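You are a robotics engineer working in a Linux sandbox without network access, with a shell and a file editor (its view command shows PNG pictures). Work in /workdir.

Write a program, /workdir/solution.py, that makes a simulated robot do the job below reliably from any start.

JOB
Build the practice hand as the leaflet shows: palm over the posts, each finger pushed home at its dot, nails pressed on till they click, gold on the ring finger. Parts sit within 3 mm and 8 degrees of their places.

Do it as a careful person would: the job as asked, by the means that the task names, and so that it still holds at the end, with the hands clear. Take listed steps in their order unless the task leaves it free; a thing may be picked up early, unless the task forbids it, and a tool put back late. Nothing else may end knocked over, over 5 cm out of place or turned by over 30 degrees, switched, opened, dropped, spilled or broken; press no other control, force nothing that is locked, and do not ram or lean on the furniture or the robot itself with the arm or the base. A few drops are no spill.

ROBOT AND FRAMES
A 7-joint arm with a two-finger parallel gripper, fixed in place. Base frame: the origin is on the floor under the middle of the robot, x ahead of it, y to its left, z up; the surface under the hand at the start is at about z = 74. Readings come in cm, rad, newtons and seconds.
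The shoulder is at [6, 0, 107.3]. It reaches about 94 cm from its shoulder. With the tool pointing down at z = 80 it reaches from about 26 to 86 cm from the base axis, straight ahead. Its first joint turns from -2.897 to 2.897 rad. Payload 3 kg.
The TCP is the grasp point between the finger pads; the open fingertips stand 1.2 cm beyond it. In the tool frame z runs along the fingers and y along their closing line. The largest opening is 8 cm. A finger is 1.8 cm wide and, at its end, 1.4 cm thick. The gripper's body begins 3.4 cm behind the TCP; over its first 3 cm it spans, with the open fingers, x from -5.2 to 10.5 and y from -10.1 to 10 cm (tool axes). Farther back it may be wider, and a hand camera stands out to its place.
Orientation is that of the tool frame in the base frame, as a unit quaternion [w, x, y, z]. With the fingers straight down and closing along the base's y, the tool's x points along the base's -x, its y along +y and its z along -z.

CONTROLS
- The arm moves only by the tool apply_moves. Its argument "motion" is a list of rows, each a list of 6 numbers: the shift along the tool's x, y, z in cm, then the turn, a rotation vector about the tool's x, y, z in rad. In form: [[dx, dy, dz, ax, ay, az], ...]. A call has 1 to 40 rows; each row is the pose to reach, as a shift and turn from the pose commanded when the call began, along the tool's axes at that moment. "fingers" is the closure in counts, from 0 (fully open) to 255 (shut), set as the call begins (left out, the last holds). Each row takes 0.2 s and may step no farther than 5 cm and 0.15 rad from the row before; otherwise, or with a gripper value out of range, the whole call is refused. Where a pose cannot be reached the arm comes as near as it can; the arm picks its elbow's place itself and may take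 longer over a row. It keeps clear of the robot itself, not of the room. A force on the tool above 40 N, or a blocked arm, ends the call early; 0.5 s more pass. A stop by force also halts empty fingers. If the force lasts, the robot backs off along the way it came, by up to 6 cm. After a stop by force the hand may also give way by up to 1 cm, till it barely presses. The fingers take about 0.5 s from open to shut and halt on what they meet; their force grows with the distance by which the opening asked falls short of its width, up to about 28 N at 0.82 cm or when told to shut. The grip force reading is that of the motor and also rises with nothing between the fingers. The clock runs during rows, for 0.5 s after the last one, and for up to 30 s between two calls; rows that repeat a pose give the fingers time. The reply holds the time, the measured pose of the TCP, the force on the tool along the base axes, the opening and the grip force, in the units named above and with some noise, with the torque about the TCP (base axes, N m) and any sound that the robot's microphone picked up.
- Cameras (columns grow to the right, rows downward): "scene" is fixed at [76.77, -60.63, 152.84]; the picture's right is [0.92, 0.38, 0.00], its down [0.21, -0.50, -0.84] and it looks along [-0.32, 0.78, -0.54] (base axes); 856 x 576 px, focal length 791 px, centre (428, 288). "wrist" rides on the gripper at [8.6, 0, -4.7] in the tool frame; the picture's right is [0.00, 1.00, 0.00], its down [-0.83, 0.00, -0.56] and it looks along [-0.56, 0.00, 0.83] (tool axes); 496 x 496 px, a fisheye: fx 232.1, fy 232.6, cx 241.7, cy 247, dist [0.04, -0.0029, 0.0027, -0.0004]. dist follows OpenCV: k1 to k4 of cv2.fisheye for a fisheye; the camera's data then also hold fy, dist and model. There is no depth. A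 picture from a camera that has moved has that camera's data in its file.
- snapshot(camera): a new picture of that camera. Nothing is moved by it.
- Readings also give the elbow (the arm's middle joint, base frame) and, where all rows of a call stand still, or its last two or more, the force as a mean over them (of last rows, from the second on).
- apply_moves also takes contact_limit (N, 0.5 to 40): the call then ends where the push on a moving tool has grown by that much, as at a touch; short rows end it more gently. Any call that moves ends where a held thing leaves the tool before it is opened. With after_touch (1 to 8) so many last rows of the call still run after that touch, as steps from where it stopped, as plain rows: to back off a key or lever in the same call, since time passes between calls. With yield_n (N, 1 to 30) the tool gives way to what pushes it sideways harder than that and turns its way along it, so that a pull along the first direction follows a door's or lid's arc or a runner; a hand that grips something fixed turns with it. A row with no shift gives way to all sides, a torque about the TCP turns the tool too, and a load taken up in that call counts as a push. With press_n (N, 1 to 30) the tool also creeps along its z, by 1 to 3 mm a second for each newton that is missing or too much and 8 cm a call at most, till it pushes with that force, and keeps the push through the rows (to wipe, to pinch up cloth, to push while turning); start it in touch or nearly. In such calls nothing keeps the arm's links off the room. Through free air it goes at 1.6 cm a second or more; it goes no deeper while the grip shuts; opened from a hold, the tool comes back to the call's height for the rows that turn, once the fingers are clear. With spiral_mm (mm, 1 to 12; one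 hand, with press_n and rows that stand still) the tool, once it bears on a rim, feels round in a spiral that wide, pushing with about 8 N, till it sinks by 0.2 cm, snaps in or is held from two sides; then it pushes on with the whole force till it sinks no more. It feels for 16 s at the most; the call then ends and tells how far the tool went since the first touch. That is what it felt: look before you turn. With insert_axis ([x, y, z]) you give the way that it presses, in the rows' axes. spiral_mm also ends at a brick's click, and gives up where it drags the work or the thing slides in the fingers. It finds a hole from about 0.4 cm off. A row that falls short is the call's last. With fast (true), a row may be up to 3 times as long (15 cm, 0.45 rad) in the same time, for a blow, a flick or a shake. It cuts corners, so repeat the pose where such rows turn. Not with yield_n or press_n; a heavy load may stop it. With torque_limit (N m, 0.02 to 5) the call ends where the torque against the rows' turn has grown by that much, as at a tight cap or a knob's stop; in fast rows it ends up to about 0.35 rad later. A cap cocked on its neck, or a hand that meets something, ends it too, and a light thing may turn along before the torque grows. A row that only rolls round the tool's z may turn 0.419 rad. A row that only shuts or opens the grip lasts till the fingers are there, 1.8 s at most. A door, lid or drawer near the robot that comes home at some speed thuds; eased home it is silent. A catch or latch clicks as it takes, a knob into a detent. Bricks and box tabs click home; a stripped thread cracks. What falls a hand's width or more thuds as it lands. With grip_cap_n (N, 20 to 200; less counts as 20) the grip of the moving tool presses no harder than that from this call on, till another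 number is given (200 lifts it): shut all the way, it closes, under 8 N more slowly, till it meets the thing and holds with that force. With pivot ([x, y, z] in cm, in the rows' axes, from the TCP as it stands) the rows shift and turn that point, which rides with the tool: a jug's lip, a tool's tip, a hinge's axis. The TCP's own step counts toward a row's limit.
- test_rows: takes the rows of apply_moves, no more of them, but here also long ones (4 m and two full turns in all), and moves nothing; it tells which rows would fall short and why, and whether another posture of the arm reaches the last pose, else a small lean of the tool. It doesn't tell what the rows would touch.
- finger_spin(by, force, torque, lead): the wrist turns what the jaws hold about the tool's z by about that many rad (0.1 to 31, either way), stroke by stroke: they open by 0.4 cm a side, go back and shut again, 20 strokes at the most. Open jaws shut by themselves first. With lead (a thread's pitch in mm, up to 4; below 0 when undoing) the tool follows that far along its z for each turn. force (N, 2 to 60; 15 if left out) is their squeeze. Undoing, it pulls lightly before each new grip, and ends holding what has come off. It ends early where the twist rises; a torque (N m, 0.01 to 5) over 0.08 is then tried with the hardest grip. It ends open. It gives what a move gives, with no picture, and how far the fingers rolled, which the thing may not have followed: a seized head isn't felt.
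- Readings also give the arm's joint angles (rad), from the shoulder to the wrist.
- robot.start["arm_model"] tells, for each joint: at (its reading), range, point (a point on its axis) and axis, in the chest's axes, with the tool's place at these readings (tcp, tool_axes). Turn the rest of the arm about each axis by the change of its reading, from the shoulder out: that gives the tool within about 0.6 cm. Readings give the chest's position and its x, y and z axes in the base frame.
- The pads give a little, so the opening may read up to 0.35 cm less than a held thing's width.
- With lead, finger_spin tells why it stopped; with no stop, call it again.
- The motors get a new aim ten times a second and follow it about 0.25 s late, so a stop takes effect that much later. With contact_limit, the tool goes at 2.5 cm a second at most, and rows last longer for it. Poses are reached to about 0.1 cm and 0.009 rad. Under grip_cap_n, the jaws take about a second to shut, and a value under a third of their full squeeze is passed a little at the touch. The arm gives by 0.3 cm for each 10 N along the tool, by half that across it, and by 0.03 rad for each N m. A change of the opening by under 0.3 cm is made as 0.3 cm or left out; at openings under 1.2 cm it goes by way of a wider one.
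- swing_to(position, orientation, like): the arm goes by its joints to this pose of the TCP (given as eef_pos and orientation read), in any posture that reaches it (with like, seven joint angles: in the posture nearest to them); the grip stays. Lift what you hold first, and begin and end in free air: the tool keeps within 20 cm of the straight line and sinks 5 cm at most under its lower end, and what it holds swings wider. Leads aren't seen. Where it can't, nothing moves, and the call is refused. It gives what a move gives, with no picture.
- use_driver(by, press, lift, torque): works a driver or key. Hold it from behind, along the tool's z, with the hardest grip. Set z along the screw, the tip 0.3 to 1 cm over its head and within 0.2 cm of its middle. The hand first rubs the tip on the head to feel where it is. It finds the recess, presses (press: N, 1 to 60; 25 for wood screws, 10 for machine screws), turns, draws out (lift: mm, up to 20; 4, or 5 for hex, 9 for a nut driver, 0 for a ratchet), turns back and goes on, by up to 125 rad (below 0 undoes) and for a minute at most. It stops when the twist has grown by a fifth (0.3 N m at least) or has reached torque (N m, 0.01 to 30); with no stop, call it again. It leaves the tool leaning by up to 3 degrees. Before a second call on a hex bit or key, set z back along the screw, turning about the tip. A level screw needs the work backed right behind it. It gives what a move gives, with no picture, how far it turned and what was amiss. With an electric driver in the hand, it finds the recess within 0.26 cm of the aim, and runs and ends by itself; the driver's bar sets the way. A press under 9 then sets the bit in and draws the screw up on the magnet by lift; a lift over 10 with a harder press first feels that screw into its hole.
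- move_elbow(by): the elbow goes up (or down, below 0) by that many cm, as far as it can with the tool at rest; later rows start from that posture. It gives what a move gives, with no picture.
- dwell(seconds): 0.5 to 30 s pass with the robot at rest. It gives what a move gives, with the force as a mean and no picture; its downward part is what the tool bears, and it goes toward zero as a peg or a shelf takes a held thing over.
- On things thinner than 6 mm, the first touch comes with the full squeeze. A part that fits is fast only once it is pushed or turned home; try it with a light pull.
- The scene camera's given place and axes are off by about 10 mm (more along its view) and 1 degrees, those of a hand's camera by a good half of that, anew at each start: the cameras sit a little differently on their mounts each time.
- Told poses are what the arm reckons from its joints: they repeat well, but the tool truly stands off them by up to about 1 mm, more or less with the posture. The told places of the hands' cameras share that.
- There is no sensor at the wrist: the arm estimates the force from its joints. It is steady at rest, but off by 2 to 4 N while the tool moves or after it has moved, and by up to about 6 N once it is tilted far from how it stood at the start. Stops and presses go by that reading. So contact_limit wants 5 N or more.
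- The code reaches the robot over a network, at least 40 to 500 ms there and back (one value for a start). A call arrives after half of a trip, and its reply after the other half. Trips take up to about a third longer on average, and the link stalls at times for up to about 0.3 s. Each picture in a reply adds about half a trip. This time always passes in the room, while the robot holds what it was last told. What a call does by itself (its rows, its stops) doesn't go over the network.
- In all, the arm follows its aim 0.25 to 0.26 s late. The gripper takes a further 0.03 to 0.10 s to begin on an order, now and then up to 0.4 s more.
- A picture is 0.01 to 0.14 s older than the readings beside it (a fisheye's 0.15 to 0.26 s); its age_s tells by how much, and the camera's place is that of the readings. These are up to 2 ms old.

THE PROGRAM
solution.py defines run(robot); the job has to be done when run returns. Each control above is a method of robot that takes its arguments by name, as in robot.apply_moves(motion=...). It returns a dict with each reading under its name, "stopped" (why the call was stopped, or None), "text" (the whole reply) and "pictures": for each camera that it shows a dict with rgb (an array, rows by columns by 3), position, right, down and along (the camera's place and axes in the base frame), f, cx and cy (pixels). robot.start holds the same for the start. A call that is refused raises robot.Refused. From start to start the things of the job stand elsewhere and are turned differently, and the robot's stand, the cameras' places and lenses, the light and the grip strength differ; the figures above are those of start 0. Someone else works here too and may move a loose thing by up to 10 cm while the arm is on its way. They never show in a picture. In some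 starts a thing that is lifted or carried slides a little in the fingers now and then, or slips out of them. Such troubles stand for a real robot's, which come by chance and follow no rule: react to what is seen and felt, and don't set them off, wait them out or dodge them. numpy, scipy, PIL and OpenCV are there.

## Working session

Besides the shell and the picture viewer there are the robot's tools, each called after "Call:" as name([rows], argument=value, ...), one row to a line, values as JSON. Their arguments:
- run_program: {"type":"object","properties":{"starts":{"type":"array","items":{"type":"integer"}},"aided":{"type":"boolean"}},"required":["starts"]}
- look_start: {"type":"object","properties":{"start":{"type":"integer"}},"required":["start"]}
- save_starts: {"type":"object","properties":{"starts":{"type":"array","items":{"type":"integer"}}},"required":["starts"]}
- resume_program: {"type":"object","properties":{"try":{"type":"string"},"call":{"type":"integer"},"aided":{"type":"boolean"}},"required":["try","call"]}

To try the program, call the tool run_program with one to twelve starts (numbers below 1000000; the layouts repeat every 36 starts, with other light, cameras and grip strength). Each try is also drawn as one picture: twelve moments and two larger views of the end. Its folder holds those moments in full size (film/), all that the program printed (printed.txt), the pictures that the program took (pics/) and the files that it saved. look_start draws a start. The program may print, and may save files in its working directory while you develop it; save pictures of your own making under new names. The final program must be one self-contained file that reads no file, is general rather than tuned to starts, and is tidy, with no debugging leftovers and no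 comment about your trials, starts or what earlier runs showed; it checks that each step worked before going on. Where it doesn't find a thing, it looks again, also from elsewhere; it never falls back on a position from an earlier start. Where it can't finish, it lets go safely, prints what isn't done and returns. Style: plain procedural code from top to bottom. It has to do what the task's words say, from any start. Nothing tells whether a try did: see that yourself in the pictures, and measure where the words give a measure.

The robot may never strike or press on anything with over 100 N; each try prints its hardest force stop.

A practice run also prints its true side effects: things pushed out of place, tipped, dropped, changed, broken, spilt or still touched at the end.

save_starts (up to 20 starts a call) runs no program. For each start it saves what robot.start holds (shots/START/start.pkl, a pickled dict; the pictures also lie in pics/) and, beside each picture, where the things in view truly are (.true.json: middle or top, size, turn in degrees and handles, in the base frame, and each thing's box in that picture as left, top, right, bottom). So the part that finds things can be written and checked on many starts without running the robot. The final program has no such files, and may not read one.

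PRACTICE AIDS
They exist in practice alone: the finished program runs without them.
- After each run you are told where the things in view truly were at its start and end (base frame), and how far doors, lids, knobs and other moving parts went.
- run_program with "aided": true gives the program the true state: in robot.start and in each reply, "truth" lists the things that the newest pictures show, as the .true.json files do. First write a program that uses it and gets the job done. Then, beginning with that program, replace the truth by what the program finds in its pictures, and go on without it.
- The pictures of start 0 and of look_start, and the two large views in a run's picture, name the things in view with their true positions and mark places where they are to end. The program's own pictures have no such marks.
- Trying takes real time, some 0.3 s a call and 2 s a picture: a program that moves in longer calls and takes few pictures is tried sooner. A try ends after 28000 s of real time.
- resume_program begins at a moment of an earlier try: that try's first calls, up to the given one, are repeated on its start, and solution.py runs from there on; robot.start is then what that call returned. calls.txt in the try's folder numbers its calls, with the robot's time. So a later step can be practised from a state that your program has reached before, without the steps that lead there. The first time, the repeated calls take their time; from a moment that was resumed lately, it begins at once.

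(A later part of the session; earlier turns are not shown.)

View /workdir/runs/045_start101/film.png

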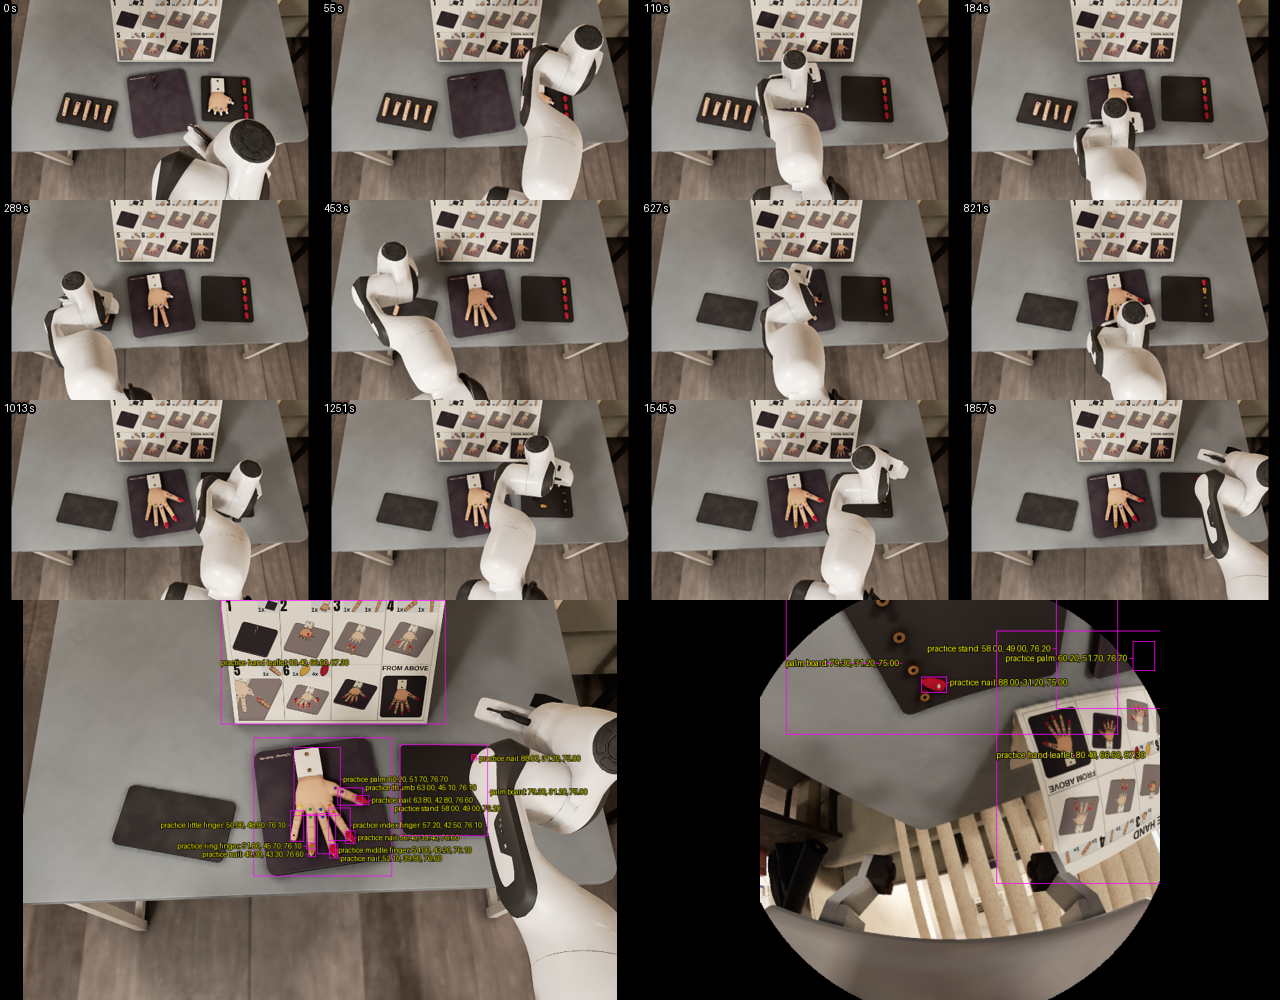

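```bash
cd /workdir && ls && wc -l src/*.py && cat src/p1_head.py src/p2_motion.py
```

```text
brief.sh
build.sh
dv.py
pics
runs
shots
show.py
showc.py
showl.py
solution.py
src
src_v13
src_v15
src_v28
src_v36
src_v42
src_v45
start0
sub.py
t1.py
t10.py
t11.py
t12.py
t13.py
t14.py
t15.py
t16.py
t17.py
t18.py
t19.py
t2.py
t20.py
t21.py
t22.py
t23.py
t24.py
t25.py
t26.py
t27.py
t28.py
t29.py
t3.py
t30.py
t31.py
t32.py
t4.py
t5.py
t6.py
t7.py
t8.py
t9.py
tmp
tools.py
vis.py
    74 src/dev.py
    43 src/dev_base.py
    15 src/exp10.py
    35 src/exp11.py
    36 src/exp12.py
    20 src/exp13.py
    28 src/exp14.py
     3 src/exp15.py
    12 src/exp16.py
     5 src/exp17.py
    19 src/exp18.py
     4 src/exp19.py
    23 src/exp2.py
     4 src/exp20.py
     5 src/exp21.py
    33 src/exp3.py
    22 src/exp4.py
    33 src/exp5.py
    37 src/exp6.py
    15 src/exp7.py
    36 src/exp8.py
    24 src/exp9.py
   140 src/p1_head.py
   172 src/p2_motion.py
   389 src/p3_vision.py
   285 src/p4_setup.py
   214 src/p5_handling.py
   144 src/p6_recovery.py
   317 src/p7_steps.py
  2187 total
"""Builds the practice hand: palm over the posts, fingers onto their pegs, nails into the fingertips.

Lengths are in cm, angles in rad, poses are 4 x 4 matrices. The frame of every part has z up and
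x pointing from the fingertips towards the wrist. The tool's heading is the way its camera faces.
"""
from collections import Counter, namedtuple

import cv2
import numpy as np
from numpy.linalg import inv, norm
from scipy.ndimage import gaussian_filter1d
from scipy.spatial.transform import Rotation

# ---------------------------------------------------------------- the kit and the gripper

TABLE = 74.0
BOARD = 0.6                                  # thickness of the boards that the parts lie on
STAND_SIZE = (27.0, 25.0, 1.3)
POSTS_ON_STAND = (8.1, 1.18)                 # the point midway between the posts
POST_PITCH, POST_HEIGHT = 3.69, 3.2
CUFF = (6.1, 5.2, 2.7)                       # the palm's frame lies under the middle of its cuff
PALM_HEIGHT = 2.3                            # without the cuff
HOLDER_HEIGHT = 1.4                          # of the tubes that the nails wait in
PIN_LENGTH = 0.5

# In the leaflet's order: length, width, the dot on the palm, the peg's direction, the dot's hue
# against skin (as an angle in the plane of log red/green and log green/blue).
FINGERS = {
    'ring': dict(length=7.56, width=1.7, knuckle=(-10.09, 1.11, 2.09), angle=-7.5, hue=152),
    'middle': dict(length=8.27, width=1.7, knuckle=(-10.38, -0.94, 2.09), angle=7.5, hue=237),
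    'little': dict(length=5.97, width=1.6, knuckle=(-9.14, 2.99, 2.08), angle=-23.0, hue=96),
    'index': dict(length=7.08, width=1.7, knuckle=(-9.81, -2.91, 2.08), angle=22.5, hue=54),
    'thumb': dict(length=5.37, width=1.9, knuckle=(-6.32, -4.61, 2.19), angle=59.5, hue=298),
}
DOT_INSET, DOT_HEIGHT = 0.7, 1.6             # a finger's frame lies under its socket end
HOLE_INSET, HOLE_HEIGHT = 0.9, 1.2
KNUCKLE_INSET, PEG_LENGTH = 0.78, 1.5        # from a dot on the palm to its peg's root, and on

# Cross-sections of a nail, whose frame lies at the top of its pin: x, half width, height.
NAIL_SECTIONS = [(0.735, 0.287, 0.30), (0.656, 0.473, 0.37), (0.488, 0.631, 0.44), (0.191, 0.705, 0.53),
                 (-0.204, 0.727, 0.57), (-0.6, 0.711, 0.56), (-0.996, 0.652, 0.53), (-1.391, 0.537, 0.46),
                 (-1.688, 0.383, 0.39), (-1.856, 0.234, 0.33), (-1.935, 0.114, 0.24)]
NAILS = {'red nail 1': 'thumb', 'red nail 2': 'index', 'red nail 3': 'middle', 'gold nail': 'ring', 'red nail 4': 'little'}

NAIL_PROUD = 0.2                             # how high a nail rests in its hole before it clicks
NAIL_DROOP = 0.245                           # the slope of a loose nail, which rests on its pin and its point

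# The room kept free for the leaflet, in the stand's frame: its foot, its lean, its two ends.
LEAFLET_FOOT, LEAFLET_LEAN, LEAFLET_ENDS = 14.0, 0.5, (-21.0, 32.0)

FULL_OPENING = 8.0
EMPTY = 0.1                                  # shut jaws that read less than this hold nothing
FINGERTIP = 1.2                              # how far the jaws reach beyond the TCP
JAW = (1.8, 1.4)                             # the width and the thickness of a jaw's end
GRIPPER = np.array([(x, y, -3.4) for x in (-5.2, 5.2) for y in (-10.1, -5, 0, 5, 10.1)]
                   + [(10.5, -2.5, -3.4), (10.5, 2.5, -3.4), (0, -2.5, FINGERTIP), (0, 2.5, FINGERTIP)])
TOOL_DOWN = np.diag([-1.0, 1.0, -1.0, 1.0])
WRIST_RANGE = np.radians((-108, 198))        # of the tool's heading against its bearing
TRAVEL_HEIGHT = TABLE + 7.6                  # of the TCP; what it holds then clears the posts

# The tool in a part's frame, the jaws' opening, how unhandy the grip is, by how much the shutting
# jaws turn the part, and how far along the part they come down before they slide into place.
Grip = namedtuple('Grip', 'pose opening cost turn slide', defaults=(0.0, 0.0, 0.0))


class Trouble(Exception):
    """A step did not work out."""


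class Lost(Trouble):
    """A part was searched for everywhere in vain."""


# ---------------------------------------------------------------- poses

def frame(x=0.0, y=0.0, z=0.0, yaw=0.0):
    return twist([x, y, z, 0.0, 0.0, yaw])


def twist(vector):
    """The pose for a shift followed by a rotation vector."""
    pose = np.eye(4)
    pose[:3, :3] = cv2.Rodrigues(np.array(vector[3:6], float))[0]
    pose[:3, 3] = vector[:3]
    return pose


def untwist(pose):
    return np.r_[pose[:3, 3], Rotation.from_matrix(pose[:3, :3]).as_rotvec()]


def apply(pose, points):
    return np.asarray(points, float) @ pose[:3, :3].T + pose[:3, 3]


def raised(pose, height):
    return frame(z=height) @ pose


def at_height(pose, z):
    return raised(pose, z - pose[2, 3])


def wrap(angle):
    return (angle + np.pi) % (2 * np.pi) - np.pi


def yaw_of(pose):
    """The yaw of a part, or the heading of the tool."""
    return np.arctan2(-pose[0, 1], pose[1, 1])


def levelled(pose):
    return frame(*pose[:3, 3], yaw_of(pose))


def lying_level(pose, centre):
    """A part's pose made level about its centre, with its length pointing the same way."""
    return frame(*(pose @ centre)[:3, 3], np.arctan2(pose[1, 0], pose[0, 0])) @ inv(centre)


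def tilt_of(pose):
    return np.arccos(np.clip(pose[2, 2], -1, 1))


def offset(pose, place):
    """How far a pose is from a place: along it, across it, above it, and the turn."""
    return np.r_[(inv(place) @ pose)[:3, 3], yaw_of(inv(place) @ pose)]


def tool_at(point, heading, pitch=0.0, roll=0.0):
    """The tool at a point, fingers down; pitch swings the fingertips forward."""
    return frame(*point, heading) @ twist([0, 0, 0, 0, -pitch, 0]) @ twist([0, 0, 0, roll, 0, 0]) @ TOOL_DOWN


def tips_at(point, heading, pitch=0.0, roll=0.0):
    """The same, with the ends of the jaws at the point."""
    return tool_at(point, heading, pitch, roll) @ frame(z=-FINGERTIP)


# ---------------------------------------------------------------- moving

def take_readings(bot, reply):
    w, x, y, z = reply['orientation']
    bot['tool'] = twist(np.r_[reply['eef_pos'], Rotation.from_quat([x, y, z, w]).as_rotvec()])
    bot['reply'] = reply
    bot['clicks'] += any(word in str(reply.get('heard')) for word in ('snap', 'click'))
    return reply


def send(bot, poses, **options):
    """One call of the arm, which keeps track of the commanded pose that the next rows start from."""
    rows = [untwist(inv(bot['aim']) @ pose).tolist() for pose in poses]
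    reply = take_readings(bot, bot['robot'].apply_moves(motion=rows, **options))
    off = untwist(inv(poses[-1]) @ bot['tool'])
    if not reply['stopped'] and norm(reply['force']) < 12 and (norm(off[:3]) > 1.0 or norm(off[3:]) > 0.05):
        reply['stopped'] = 'out of reach'
    bot['aim'] = bot['tool'] if reply['stopped'] else poses[-1]
    return reply


def bearing(bot, point):
    """The direction from the shoulder to a point."""
    return np.arctan2(point[1] - bot['shoulder'][1], point[0] - bot['shoulder'][0])


def wrist_turn(bot, pose):
    """The tool's heading against its bearing, cut in the gap that the last joint cannot cross."""
    return wrap(yaw_of(pose) - bearing(bot, pose[:3, 3]) - np.pi / 4) + np.pi / 4


def spare_reach(bot, pose):
    """How much farther the arm could stretch with the tool at this pose."""
    axis = pose[:3, 2]
    offset = pose[:3, 3] - bot['hand_length'] * axis - bot['shoulder']
    along = offset @ axis
    return bot['arm_length'] - np.hypot(along, norm(offset - along * axis) - bot['wrist_offset'])


def room_to_leaflet(bot, pose):
    """The gap between the gripper and the room that is kept for the leaflet."""
    if 'stand' not in bot:
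        return np.inf
    x, y, z = apply(inv(bot['stand']) @ pose, GRIPPER).T
    in_front = LEAFLET_FOOT + LEAFLET_LEAN * (z + STAND_SIZE[2]) - x
    return np.max([in_front, LEAFLET_ENDS[0] - y, y - LEAFLET_ENDS[1]], axis=0).min()


def usable(bot, pose):
    return (spare_reach(bot, pose) > 0.7 and WRIST_RANGE[0] < wrist_turn(bot, pose) < WRIST_RANGE[1]
            and norm(pose[:2, 3]) > 30 and room_to_leaflet(bot, pose) > 0.3
            and apply(pose, GRIPPER[:-2])[:, 2].min() > TABLE + STAND_SIZE[2])


def path(bot, start, end, step):
    """Poses from start to end, at most step apart, with the wrist turning the way it is free to."""
    headings = [bearing(bot, pose[:3, 3]) + wrist_turn(bot, pose) for pose in (start, end)]
    turn = headings[1] - headings[0]
    if norm(end[:3, 3] - start[:3, 3]) < 5 and abs(wrap(turn)) < 0.3:
        turn = wrap(turn)
    lean = inv(levelled(start)) @ start
    more_lean = untwist(inv(lean) @ inv(levelled(end)) @ end)
    shift = end[:3, 3] - start[:3, 3]
    count = int(max(norm(shift) / step, (abs(turn) + norm(more_lean[3:])) / 0.13)) + 1
    return [frame(*(start[:3, 3] + part * shift), headings[0] + part * turn) @ lean @ twist(part * more_lean)
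            for part in np.arange(1, count + 1) / count]


def move(bot, *stations, step=4.0, settle=0, **options):
    """Takes the tool through these poses, rests for some rows, and gives the last reply; a stop ends the way early."""
    poses = [bot['aim']]
    for station in stations:
        if len(poses) == 1 or not np.allclose(station, poses[-1], atol=1e-3):
            poses += path(bot, poses[-1], station, step) + [station]
    poses = poses[1:] + poses[-1:] * settle
    while True:
        turns = [norm(untwist(inv(bot['aim']) @ pose)[3:]) for pose in poses[:39]]
        count = 1 + np.argmax(np.r_[turns, np.pi] > 2.7)
        reply, poses = send(bot, poses[:count], **options), poses[count:]
        if reply['stopped'] or not poses:
            return reply


def go(bot, *stations, step=4.0, **options):
    """A move through free air, which has to arrive."""
    reply = move(bot, *stations, step=step, **options)
    if reply['stopped']:
        raise Trouble('the arm did not get where it was sent (%s)' % reply['stopped'])
    bot['aim'] = frame(*0.25 * (bot['tool'][:3, 3] - bot['aim'][:3, 3])) @ bot['aim']


def drawn_in(bot, pose, distance):
    """A pose that is shifted towards the robot, though not too close to it."""
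    inward = bot['shoulder'][:2] - pose[:2, 3]
    return frame(*inward / norm(inward) * np.clip(norm(inward) - 34, 0, distance)) @ pose


def travel(bot, pose, step=4.0, height=TRAVEL_HEIGHT, **options):
    """Up, across and down to a pose; nearer to the robot where the leaflet or the arm's reach calls for it."""
    here = bot['aim']
    if norm(pose[:2, 3] - here[:2, 3]) < 1 and abs(wrap(yaw_of(pose) - yaw_of(here))) < 0.1:
        return go(bot, pose, step=min(step, 1.5), settle=3, **options)
    first, last = (at_height(end, max(end[2, 3], height)) for end in (here, pose))
    for distance in range(0, 19, 3):
        detour = [drawn_in(bot, end, distance) for end in (first, last)]
        if all(room_to_leaflet(bot, passed) > 0.3 and spare_reach(bot, passed) > 0.7 for passed in path(bot, *detour, 2.0)):
            break
    stations = [first, *detour, last, pose]
    before = [station for station in [here] + stations if not np.allclose(station, pose, atol=1e-3)][-1]
    braking = path(bot, before, pose, 0.8)[-2:]
    return go(bot, *[station for station in stations if not np.allclose(station, pose, atol=1e-3)], *braking,
              step=step, settle=3, **options)


def sink_true(bot, pose):
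    """Goes straight down to a pose in short calls, steering out the millimetre by which the arm misses its aim."""
    for passed in path(bot, bot['aim'], pose, 0.11):
        bot['aim'] = frame(*0.7 * (bot['tool'][:2, 3] - pose[:2, 3])) @ bot['aim']
        move(bot, passed)
        print('      sink', (bot['tool'][:3, 3] - pose[:3, 3]).round(2))  #D


def feel(bot, pose, force, step=0.08):
    """Creeps straight down to a pose, call by call, until there is that much force or a click.

    The loaded arm tends to slide sideways, which is steered against.
    """
    clicks, idle = bot['clicks'], np.array(bot['reply']['force'])
    steering = np.zeros(2)
    for passed in path(bot, bot['aim'], pose, 1.4 * step):
        reply = move(bot, frame(*steering) @ passed, step=step)
        push = reply['force'] - idle
        print('      feel', (bot['tool'][:3, 3] - pose[:3, 3]).round(2), push.round(1), steering.round(2))  #D
        if reply['stopped'] or bot['clicks'] > clicks or push[2] > force:
            return
        if push[2] > 4:
            steering -= 0.7 * (bot['tool'][:2, 3] - pose[:2, 3] - 0.015 * push[:2])


def nudge(bot, pose, force, step):
    """A slow move that ends at a touch. Gives how far the tool stays short of the pose."""
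    way = pose[:3, 3] - bot['aim'][:3, 3]
    way /= norm(way) + 1e-9
    for _ in range(3):
        start = bot['tool'][:3, 3]
        reply = move(bot, pose, step=step, contact_limit=force)
        gone, left = (bot['tool'][:3, 3] - start) @ way, (pose[:3, 3] - bot['tool'][:3, 3]) @ way
        if 'was asked' not in str(reply['stopped']) or gone < 0.1 or left < 0.25:
            break
    return left


def lift_elbow(bot):
    """Brings the elbow back up if it has sagged to one side."""
    wrist = bot['tool'][:3, 3] - bot['hand_length'] * bot['tool'][:3, 2]
    ahead = frame(*bot['shoulder'], bearing(bot, wrist))
    print('   elbow', apply(inv(ahead), bot['reply']['elbow']).round(0), np.round(bot['reply']['joint angles'], 1))  #D
    if abs(apply(inv(ahead), bot['reply']['elbow'])[1]) > 12:
        take_readings(bot, bot['robot'].move_elbow(by=30))
        bot['aim'] = bot['tool']
        print('   lifted', apply(inv(ahead), bot['reply']['elbow']).round(0), np.round(bot['reply']['joint angles'], 1), bot['reply']['stopped'])  #D


def counts(opening):
    return float(255 * (1 - np.clip(opening / FULL_OPENING, 0, 1)))


def set_jaws(bot, opening):
    """Drives the jaws to an opening and gives the width that they reach."""
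    return send(bot, [bot['aim']] * 2, fingers=counts(opening))['width']
```

```bash
cd /workdir && cat src/p5_handling.py
```

```text
# ---------------------------------------------------------------- taking hold and putting down

def grips_for(name):
    """The ways to hold a part so that it can be put in its place."""
    for backwards, degrees in lattice((0, 1), range(-39, 16, 3)):
        heading, pitch = np.pi * backwards, np.radians(degrees)
        lean = np.sin(pitch) * (-1 if backwards else 1)
        cost = abs(degrees) / 10 + 2 * backwards
        if name == 'palm':
            if degrees > -30:
                yield Grip(tool_at((-1.2, 0, 2.3), heading, pitch), FULL_OPENING, cost + 3 * backwards)
        elif name in FINGERS:
            length, middle = FINGERS[name]['length'], -0.3 - FINGERS[name]['length'] / 2
            places = [(middle, 0), (2.0 - length, 0), (-1.8, 0), (1.0 - length, -2.6), (-1.0, 2.6)]
            for (x, slide), roll in lattice(places, (0.0, -0.2, 0.2)):
                yield Grip(tips_at((x, 0, 0.35 + 0.8 * abs(lean) + 0.5 * abs(roll)), heading, pitch, roll), FINGERS[name]['width'] + 1.1,
                           cost + 0.5 * abs(x - middle) + 15 * abs(roll) + 2 * abs(slide), slide=slide)
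        else:
            for turn in np.radians(np.arange(-30, 31, 5)):
                yield Grip(tips_at((-0.2 + lean, 0, -0.17 + 0.6 * abs(lean)), heading, pitch), 2.8, cost + 7 * abs(turn), turn)


def spine_of(name, pose):
    """Points along the middle of a finger or a nail."""
    return apply(pose, [(x, 0, 0) for x in (np.linspace(0.7 - FINGERS[name]['length'], -0.7, 10) if name in FINGERS else (0, -1))])


def back_of(name, pose):
    """Points on the upper side of a finger."""
    length, width = FINGERS[name]['length'], FINGERS[name]['width']
    x, angle = np.array(lattice(np.linspace(0.3 - length, 0, 20), np.linspace(0, np.pi, 13))).T
    height = np.interp(x, (HOLE_INSET - length, -DOT_INSET), (HOLE_HEIGHT, DOT_HEIGHT))
    return apply(pose, np.c_[x, width / 2 * np.cos(angle), height / 2 * (1 + np.sin(angle))])


def lifted_clear(bot, name, pose, opening):
    """Raises a grip as far as needed for the jaws to stay above the stand's edge, and not to catch a finger along with a nail."""
    corners = apply(pose, [(x * JAW[0] / 2, y * (opening / 2 + JAW[1]), FINGERTIP) for x, y in lattice((-1, 1), (-1, 1))])
    if bot['parts'][name][2, 3] < TABLE + STAND_SIZE[2] - 0.3 and on_stand(bot, corners, 0.3).any():
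        pose = raised(pose, max(0.0, TABLE + STAND_SIZE[2] + 0.05 - corners[:, 2].min()))
    if name not in NAILS or not on_stand(bot, pose[:3, 3], 3.0):
        return pose
    backs = np.concatenate([back_of(finger, bot['parts'][finger]) for finger in FINGERS])
    for lift in np.arange(0, 2.0, 0.05):
        x, y, z = apply(inv(raised(pose, lift)), backs).T
        if not np.any((np.abs(x) < JAW[0] / 2 + 0.05) & (np.abs(y) < opening / 2 + JAW[1]) & (z < FINGERTIP + 0.05)):
            break
    return raised(pose, lift)


def obstacles(bot, name):
    """The holders and the small parts other than this one, as discs: pairs of a point and a radius."""
    return [(holder, 0.7) for holder in bot['holders']] + [
        (point, 1.05 if other in FINGERS else 0.7)
        for other, part in bot['parts'].items() if other not in (name, 'palm') for point in spine_of(other, part)]


def hindrance(bot, name, pose, opening):
    """A cost for bringing the open jaws down at a pose: for what is known to be there, and for having failed there."""
    points, radii = zip(*obstacles(bot, name))
    x, y, _ = np.abs(apply(inv(levelled(pose @ frame(z=FINGERTIP))), points)).T
    overlap = radii + np.minimum(JAW[0] / 2 - x, JAW[1] / 2 - np.abs(y - opening / 2 - JAW[1] / 2))
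    return 10 * max(0.0, overlap.max()) + sum(12 * np.exp(-norm((pose - tried)[:2] @ (0, 0, FINGERTIP, 1)))
                                              * np.cos(yaw_of(pose) - yaw_of(tried)) ** 4 for tried in bot['blocked'])


def plan(bot, name, targets, grips=None):
    """The handiest grip that serves both where the part is and at one of the targets, and that target; the first is preferred."""
    part, best = bot['parts'][name], (np.inf, None, None)
    for grip in sorted(grips or grips_for(name), key=lambda grip: grip.cost):
        start = part @ frame(grip.slide, yaw=grip.turn) @ grip.pose
        if grip.cost > best[0] or not usable(bot, start):
            continue
        lift = lifted_clear(bot, name, start, grip.opening)[2, 3] - start[2, 3]
        cost = grip.cost + hindrance(bot, name, start, grip.opening) + lift * (3 - grip.pose[0, 3] if name in FINGERS else 50)
        cost += 0 if lift == 0 else 20 * abs(start[2, 0]) + 20 * abs(start[2, 1])
        for rank, target in enumerate(targets):
            spare = min(spare_reach(bot, start), spare_reach(bot, target @ grip.pose))
            total = cost + 10 * rank + 2 * max(0.0, 2.5 - spare)
            if total < best[0] and usable(bot, target @ grip.pose):
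                best = total, grip, target
    if best[1] is None:
        raise Trouble('the %s cannot be reached' % name)
    print('   plan', name, 'cost %.1f own %.1f turn %.0f slide %.1f' % (best[0], best[1].cost, np.degrees(best[1].turn), best[1].slide), pp(best[1].pose), [t is best[2] for t in targets])  #D
    return best[1:]


def confirm(bot, name):
    """A last look at a part from above its grip. Refines its pose, or reports that it has moved."""
    model, known, view = model_of(name), bot['parts'][name], look(bot)
    pose, share, _ = measure(bot, [view], model, known, LYING, (7, 4, 2.5, 1.5))
    shift = norm(apply(pose, model['centre']) - apply(known, model['centre']))
    print('   confirm', name, round(share, 2), pp(inv(known) @ pose))  #D
    if share < 0.45 or shift > 0.5:
        raise Trouble('the %s is not where it was' % name)
    bot['parts'][name] = measure(bot, bot['views'][name] + [view], model, known, LEVEL, (2.5, 1.5))[0]
    return bot['parts'][name]


def pick(bot, name, grip):
    """Shuts the jaws on a part that has just been located. Gives its pose in the tool's frame."""
    thinnest, hover, slack = (4.0, 5.0, 0.25) if name == 'palm' else (0.8, 2.4, 0.4) if name in FINGERS else (EMPTY, 2.0, 0.25)
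    part = bot['parts'][name]
    travel(bot, raised(part @ frame(yaw=grip.turn) @ grip.pose, hover), fingers=counts(max(grip.opening, 3.0)))
    part = (part if bot['upset'].get(name) else confirm(bot, name)) @ frame(yaw=grip.turn)
    entry, end = (lifted_clear(bot, name, part @ frame(slide) @ grip.pose, grip.opening) for slide in (grip.slide, 0))
    go(bot, at_height(entry, bot['aim'][2, 3] - 0.3), step=1.0, fingers=counts(grip.opening))
    if nudge(bot, entry, 8, 0.4) > slack or (grip.slide and nudge(bot, end, 8, 0.3) > slack):
        bot['blocked'].append(entry)
        raise Trouble('the jaws met something on the way down to the %s' % name)
    reached = set_jaws(bot, 0)
    print('   gripped', name, reached, pp(inv(part @ grip.pose) @ bot['tool'] @ TOOL_DOWN))  #D
    if not thinnest < reached < grip.opening - 0.4 or bot['tool'][2, 3] > end[2, 3] + slack + 0.15:
        bot['blocked'].append(entry)
        raise Trouble('the jaws did not get the %s' % name)
    landing = (inv(part) @ bot['tool'])[:3, 3] - grip.pose[:3, 3]
    bot['holding'], bot['blocked'] = name, []
    return inv(frame(landing[0], 0, landing[2]) @ grip.pose)


def carry(bot, name, held, pose):
    """Brings the part in the jaws to a pose, no higher than the hand calls for, and makes sure that it came along."""
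    end = pose @ inv(held)
    posts = apply(bot['stand'], POSTS_ON_STAND + (0,))
    past_posts = name == 'palm' or min(norm(passed[:2, 3] - posts[:2]) for passed in path(bot, bot['aim'], end, 1.0)) < 8.5
    underside = posts[2] + 0.6 + (POST_HEIGHT if past_posts else PALM_HEIGHT)
    height = underside + (PIN_LENGTH if name in NAILS else 0) + end[2, 3] - pose[2, 3]
    try:
        travel(bot, end, step=2.5, height=height)
    finally:
        bot['parts'][name] = at_height(bot['tool'] @ held, resting_at(bot, name, bot['tool'][:3, 3])[2, 3])
    if bot['reply']['width'] < EMPTY:
        raise Trouble('the %s slipped out of the jaws' % name)


def palm_in_hand(bot, view, held):
    """Measures how the palm sits in the jaws now."""
    pose = measure(bot, [view], held_palm_model(), view['tool'] @ held, SLIDING, (20, 16, 12, 8, 5))[0]
    pose, share, _ = measure(bot, [view], held_palm_model(), pose, LOOSE)
    print('   in hand palm', round(share, 2), pp(inv(view['tool'] @ held) @ pose))  #D
    return inv(view['tool']) @ pose if share > 0.5 else held


def nail_in_hand(bot, view, name, held, may_be_rolled):
    """Measures how a nail sits in the jaws. Of a roll, only as much is counted as the tool can make up for over the hand."""
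    def fit(roll_play):
        pose, share, _ = measure(bot, [view], model, view['tool'] @ held, (0, 0.06, 0.1, roll_play, 0, 0), (5, 3, 2, 1.5))
        return untwist(inv(view['tool'] @ held) @ pose) * (share > 0.45)

    model = dict(model_of(name), centre=(0, 0, 0))
    _, across, _, roll, _, _ = fit(0.3) if may_be_rolled and abs(fit(0.3)[3]) > 0.25 else fit(0)
    print('   in hand', name, round(across, 2), round(np.degrees(roll)))  #D
    pin_end = frame(0, across + PIN_LENGTH * np.sin(roll), -PIN_LENGTH * np.cos(roll))
    return held @ pin_end @ twist([0, 0, 0, np.clip(roll, -0.28, 0.28), 0, 0]) @ frame(z=PIN_LENGTH)


def let_go(bot, clearance=0.8):
    """Opens the jaws just enough and lifts them clear."""
    bot['holding'] = None
    set_jaws(bot, bot['reply']['width'] + clearance)
    move(bot, raised(bot['tool'], 3.0), step=1.0)


def set_down(bot, name, held, pose):
    """Lowers the part from above a pose until it rests, and lets go. Gives False if something is in the way."""
    if nudge(bot, raised(pose, 0.45) @ inv(held), 6, 0.25) > 0.25:
        go(bot, raised(bot['tool'], 1.0), step=0.5)
        return False
    if nudge(bot, raised(pose, -0.3) @ inv(held), 5, 0.08) < 0.05 and not bot['reply']['stopped']:
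        nudge(bot, at_height(pose, TABLE - 0.2) @ inv(held), 5, 0.1)
    rest = levelled(bot['tool'] @ held)
    bot['parts'][name] = at_height(rest, pose[2, 3]) if abs(rest[2, 3] - pose[2, 3]) < 0.5 else rest
    print('   set down', name, pp(inv(pose) @ bot['tool'] @ held))  #D
    let_go(bot)
    return True


def put(bot, name, held, *places):
    """Sets the part in the jaws down at the first of these places that is free. Tells whether that was the very first."""
    for place in places:
        carry(bot, name, held, raised(place, POST_HEIGHT + 1.0 if name == 'palm' else 2.2))
        if set_down(bot, name, held, place):
            return place is places[0]
    raise Trouble('there is no free place for the %s' % name)


def get_clear(bot):
    """After any trouble: puts down what the jaws still hold, where they are, and lifts them."""
    bot['aim'] = bot['tool']
    if bot['holding'] and bot['reply']['width'] > EMPTY:
        nudge(bot, at_height(bot['tool'], TABLE + FINGERTIP), 5, 0.15)
    bot['holding'] = None
    if bot['reply']['grasp_force'] > 5:
        set_jaws(bot, bot['reply']['width'] + 0.8)
    move(bot, raised(bot['tool'], max(1.0, TRAVEL_HEIGHT + 1 - bot['tool'][2, 3])), step=1.5)


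def insist(bot, step, *arguments, tries=6):
    """Repeats a step until it tells that its work is done."""
    reason = 'it did not stay in place'
    for _ in range(tries):
        try:
            lift_elbow(bot)
            if step(bot, *arguments) is not False:
                return
        except Trouble as trouble:
            reason = str(trouble)
            get_clear(bot)
            if isinstance(trouble, Lost):
                break
            print('Trying again:', reason)
    raise Trouble(reason)
```

```bash
cd /workdir && cat src/p6_recovery.py
```

```text
# ---------------------------------------------------------------- setting fallen parts right

def roll_over(bot, name):
    """Turns a finger that lies on its side or back by a quarter, by easing it over the edge of the stand."""
    middle = -FINGERS[name]['length'] / 2
    edge = bot['stand'] @ frame(-7.5, -STAND_SIZE[1] / 2)
    grip, place = plan(bot, name, [edge @ frame(-middle, 1.1)])
    put(bot, name, pick(bot, name, grip), place)
    travel(bot, edge @ tips_at((0, 1.1, 2.5), 0), fingers=counts(4.6))
    if nudge(bot, edge @ tips_at((0, 1.1, 0.4), 0), 8, 0.4) > 0.4:
        raise Trouble('the jaws met something beside the %s' % name)
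    go(bot, edge @ tips_at((0, 0, 0.4), 0), step=0.5)
    go(bot, edge @ tips_at((0, -2.2, 0.4), 0), step=0.12, settle=2)
    go(bot, raised(bot['aim'], 3.0), step=1.5)
    bot['parts'][name] = at_height(edge @ frame(-middle, -1.1), TABLE)


def find_bench(bot):
    """The room that the palm leaves on its board, with x pointing away from the nails' holders."""
    row, palm = np.mean(bot['holders'], axis=0), apply(bot['parts']['palm'], (-4.75, -1.2, 0))
    across = np.linalg.svd((bot['holders'] - row)[:, :2])[2][1]
    across = across * np.sign(across @ (palm - row)[:2])
    bench = frame(row[0], row[1], TABLE + BOARD, np.arctan2(across[1], across[0]))
    return min((bench @ frame(7.0, y) for y in (-3.5, 3.5)), key=lambda place: norm(place[:2, 3]))


def places_on_bench(bot):
    """Where a nail can be laid down with its point the way that turning it over calls for."""
    return [bot['bench'] @ frame(0, 0, 0.45, np.pi + turn) for turn in (0, 0.3, -0.3)]


def room_at(bot, name, points):
    """How far points are from the known things around a nail, and from the stand's edge on the nail's side of it."""
    palm = [(apply(bot['parts']['palm'], (x, 0, 0)), radius) for x, radius in ((-6.5, 4.3), (-1.5, 3.0), (1.5, 3.0))]
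    centres, radii = (np.array(column) for column in zip(*palm, *obstacles(bot, name)))
    gaps = np.min(norm(points[:, None, :2] - centres[:, :2], axis=2) - radii, axis=1)
    outside = np.max(np.abs(apply(inv(bot['stand']), points)[:, :2]) - np.array(STAND_SIZE[:2]) / 2, axis=1)
    return np.minimum(gaps, -outside if on_stand(bot, bot['parts'][name][:3, 3]) else outside)


def free_lane(bot, name):
    """The tool's poses at both ends of a push that takes a nail to more open ground, or None if there is no room for one."""
    middle = apply(bot['parts'][name], model_of(name)['centre'])
    best = (-np.inf, None)
    for angle, aside in lattice(np.radians(range(0, 360, 15)), (0, -0.4, 0.4, -0.8, 0.8, -1.1, 1.1)):
        lane = frame(*middle - (0, 0, 0.45), yaw_of(bot['stand']) + angle) @ frame(0, aside)
        width = room_at(bot, name, apply(lane, [(x, y, 0) for x, y in lattice(np.arange(-3.5, 4), (-JAW[1], 0, JAW[1]))])).min()
        goal = room_at(bot, name, apply(lane, [(4.5, -aside, 0)]))[0]
        for heading, pitch in lattice((0, np.pi), (0, 0.27, -0.25, -0.5)):
            ends = [lane @ tips_at((x, 0, JAW[0] / 2 * abs(np.sin(pitch))), heading, pitch) for x in (-2.5, 2.6)]
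            merit = 10 * min(width, 0.25) + min(goal, 3.0) - np.cos(angle) - abs(aside) - 2 * abs(pitch)
            if width > -0.2 and merit > best[0] and all(usable(bot, end) for end in ends):
                best = merit, ends
    return best[1]


def sweep(bot, name, start, end):
    """Pushes a nail along a lane with the shut jaws, at the height that they get down to behind it."""
    travel(bot, raised(start, 2.5), fingers=255)
    short = nudge(bot, start, 5, 0.15)
    print('   sweeping', name, round(short, 2), pp(inv(bot['stand']) @ start), pp(inv(bot['stand']) @ end))  #D
    if short > 0.1:
        go(bot, raised(start, short + 0.2), step=0.2)
    nudge(bot, at_height(end, bot['aim'][2, 3]), 6, 0.25)
    shift = bot['tool'][:2, 3] - start[:2, 3]
    go(bot, frame(*-0.1 * shift) @ raised(bot['tool'], 3.0), step=1.0)
    bot['parts'][name], bot['blocked'] = frame(*0.7 * shift) @ bot['parts'][name], []


def hemmed_in(bot, name, grip):
    """Whether the jaws would have to stay too high to get a nail in this grip."""
    start = bot['parts'][name] @ frame(yaw=grip.turn) @ grip.pose
    return lifted_clear(bot, name, start, grip.opening)[2, 3] > start[2, 3] + 0.3


def to_bench(bot, name):
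    """Brings a nail that lies badly to the bench in whichever grip finds room, or first pushes it to where there is room."""
    model, grips = model_of(name), []
    level = lying_level(bot['parts'][name], frame(*model['centre']))
    lowest = apply(bot['parts'][name], model['patches'][0]['points'])[:, 2].min()
    for heading, shift in lattice(np.radians(np.arange(0, 360, 15)), np.linspace(-0.9, 0.9, 7)):
        slant = abs(np.sin(heading))
        for pitch in (0, -0.25, -0.5):
            tips = frame(-0.5, yaw=heading) @ tips_at((shift + pitch * (1.2 + shift), 0, -0.3 - 0.8 * np.sin(pitch)), 0, pitch)
            grips.append(Grip(tips, 2.5 + 1.2 * slant, slant + 3 * abs(np.sin(2 * heading)) + 3 * abs(shift) - 10 * pitch))
    bot['parts'][name], bot['upset'][name] = at_height(level, min(level[2, 3], lowest + 0.35)), True
    grip, place = plan(bot, name, places_on_bench(bot), grips)
    lane = free_lane(bot, name) if len(bot['blocked']) > 2 or hemmed_in(bot, name, grip) else None
    if lane:
        sweep(bot, name, *lane)
    else:
        put(bot, name, pick(bot, name, grip), place)


def pinch(bot):
    """Shuts the jaws on a nail so lightly that it can swivel between the pads."""
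    opening = 1.37
    for _ in range(14):
        set_jaws(bot, opening + 0.5)
        set_jaws(bot, opening)
        force = bot['reply']['grasp_force']
        print('   pinch', round(opening, 3), bot['reply']['width'], force)  #D
        if 0.9 < force < 2.3:
            return
        opening += 0.01 if force > 1.5 else -0.01
    raise Trouble('the jaws did not get the nail')


def turn_over(bot, name):
    """Rights a nail that lies on its back: pinches it, tips its point down, and trails the point along the board till it lies.

    A pinch that tightens, or a hand that bears down, would drag the board along and ends the attempt.
    """
    nail = at_height(levelled(bot['parts'][name]), TABLE + BOARD)

    def jaws(ahead, height, pitch):
        return nail @ tips_at((-0.7 - ahead, 0, height + JAW[0] / 2 * abs(np.sin(pitch))), np.pi, pitch)

    bot['blocked'].append(jaws(0, 0, 0))
    travel(bot, jaws(0, 2.0, 0.28), fingers=counts(2.8))
    lift_elbow(bot)
    if nudge(bot, jaws(0, 0.07, 0.28), 6, 0.2) > 0.2:
        raise Trouble('the jaws met something on the way down to the %s' % name)
    pinch(bot)
    bot['blocked'] = []
    go(bot, jaws(0, 2.0, 0.28), jaws(-1.5, 2.0, -0.82), jaws(-1.5, 1.0, -0.82), step=0.8)
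    for ahead, height, pitch in [(-1.3, 0.55, -0.82), (-0.5, 0.45, -0.82), (0.2, 0.4, -0.82), (0.9, 0.35, -0.82), (1.6, 0.3, -0.82),
                                 (2.0, 0.3, -0.62), (2.4, 0.3, -0.41), (2.8, 0.3, -0.2), (3.2, 0.3, 0.0)]:
        move(bot, jaws(ahead, height, pitch), step=0.12)
        print('   trail', ahead, bot['reply']['width'], bot['reply']['grasp_force'], bot['reply']['force'])  #D
        if bot['reply']['grasp_force'] > 15 or bot['reply']['force'][2] > 10 or bot['reply']['stopped']:
            break
    let_go(bot, 1.0)
    bot['parts'][name] = nail @ frame(-0.5 - ahead, 0, PIN_LENGTH, np.pi)


def set_nail_right(bot, name):
    along, across, _, turn = offset(bot['parts'][name], places_on_bench(bot)[0])
    if bot['upset'][name] and not bot['blocked'] and np.hypot(along, across) < 2.0 and abs(turn) < 0.5:
        turn_over(bot, name)
    else:
        to_bench(bot, name)
```

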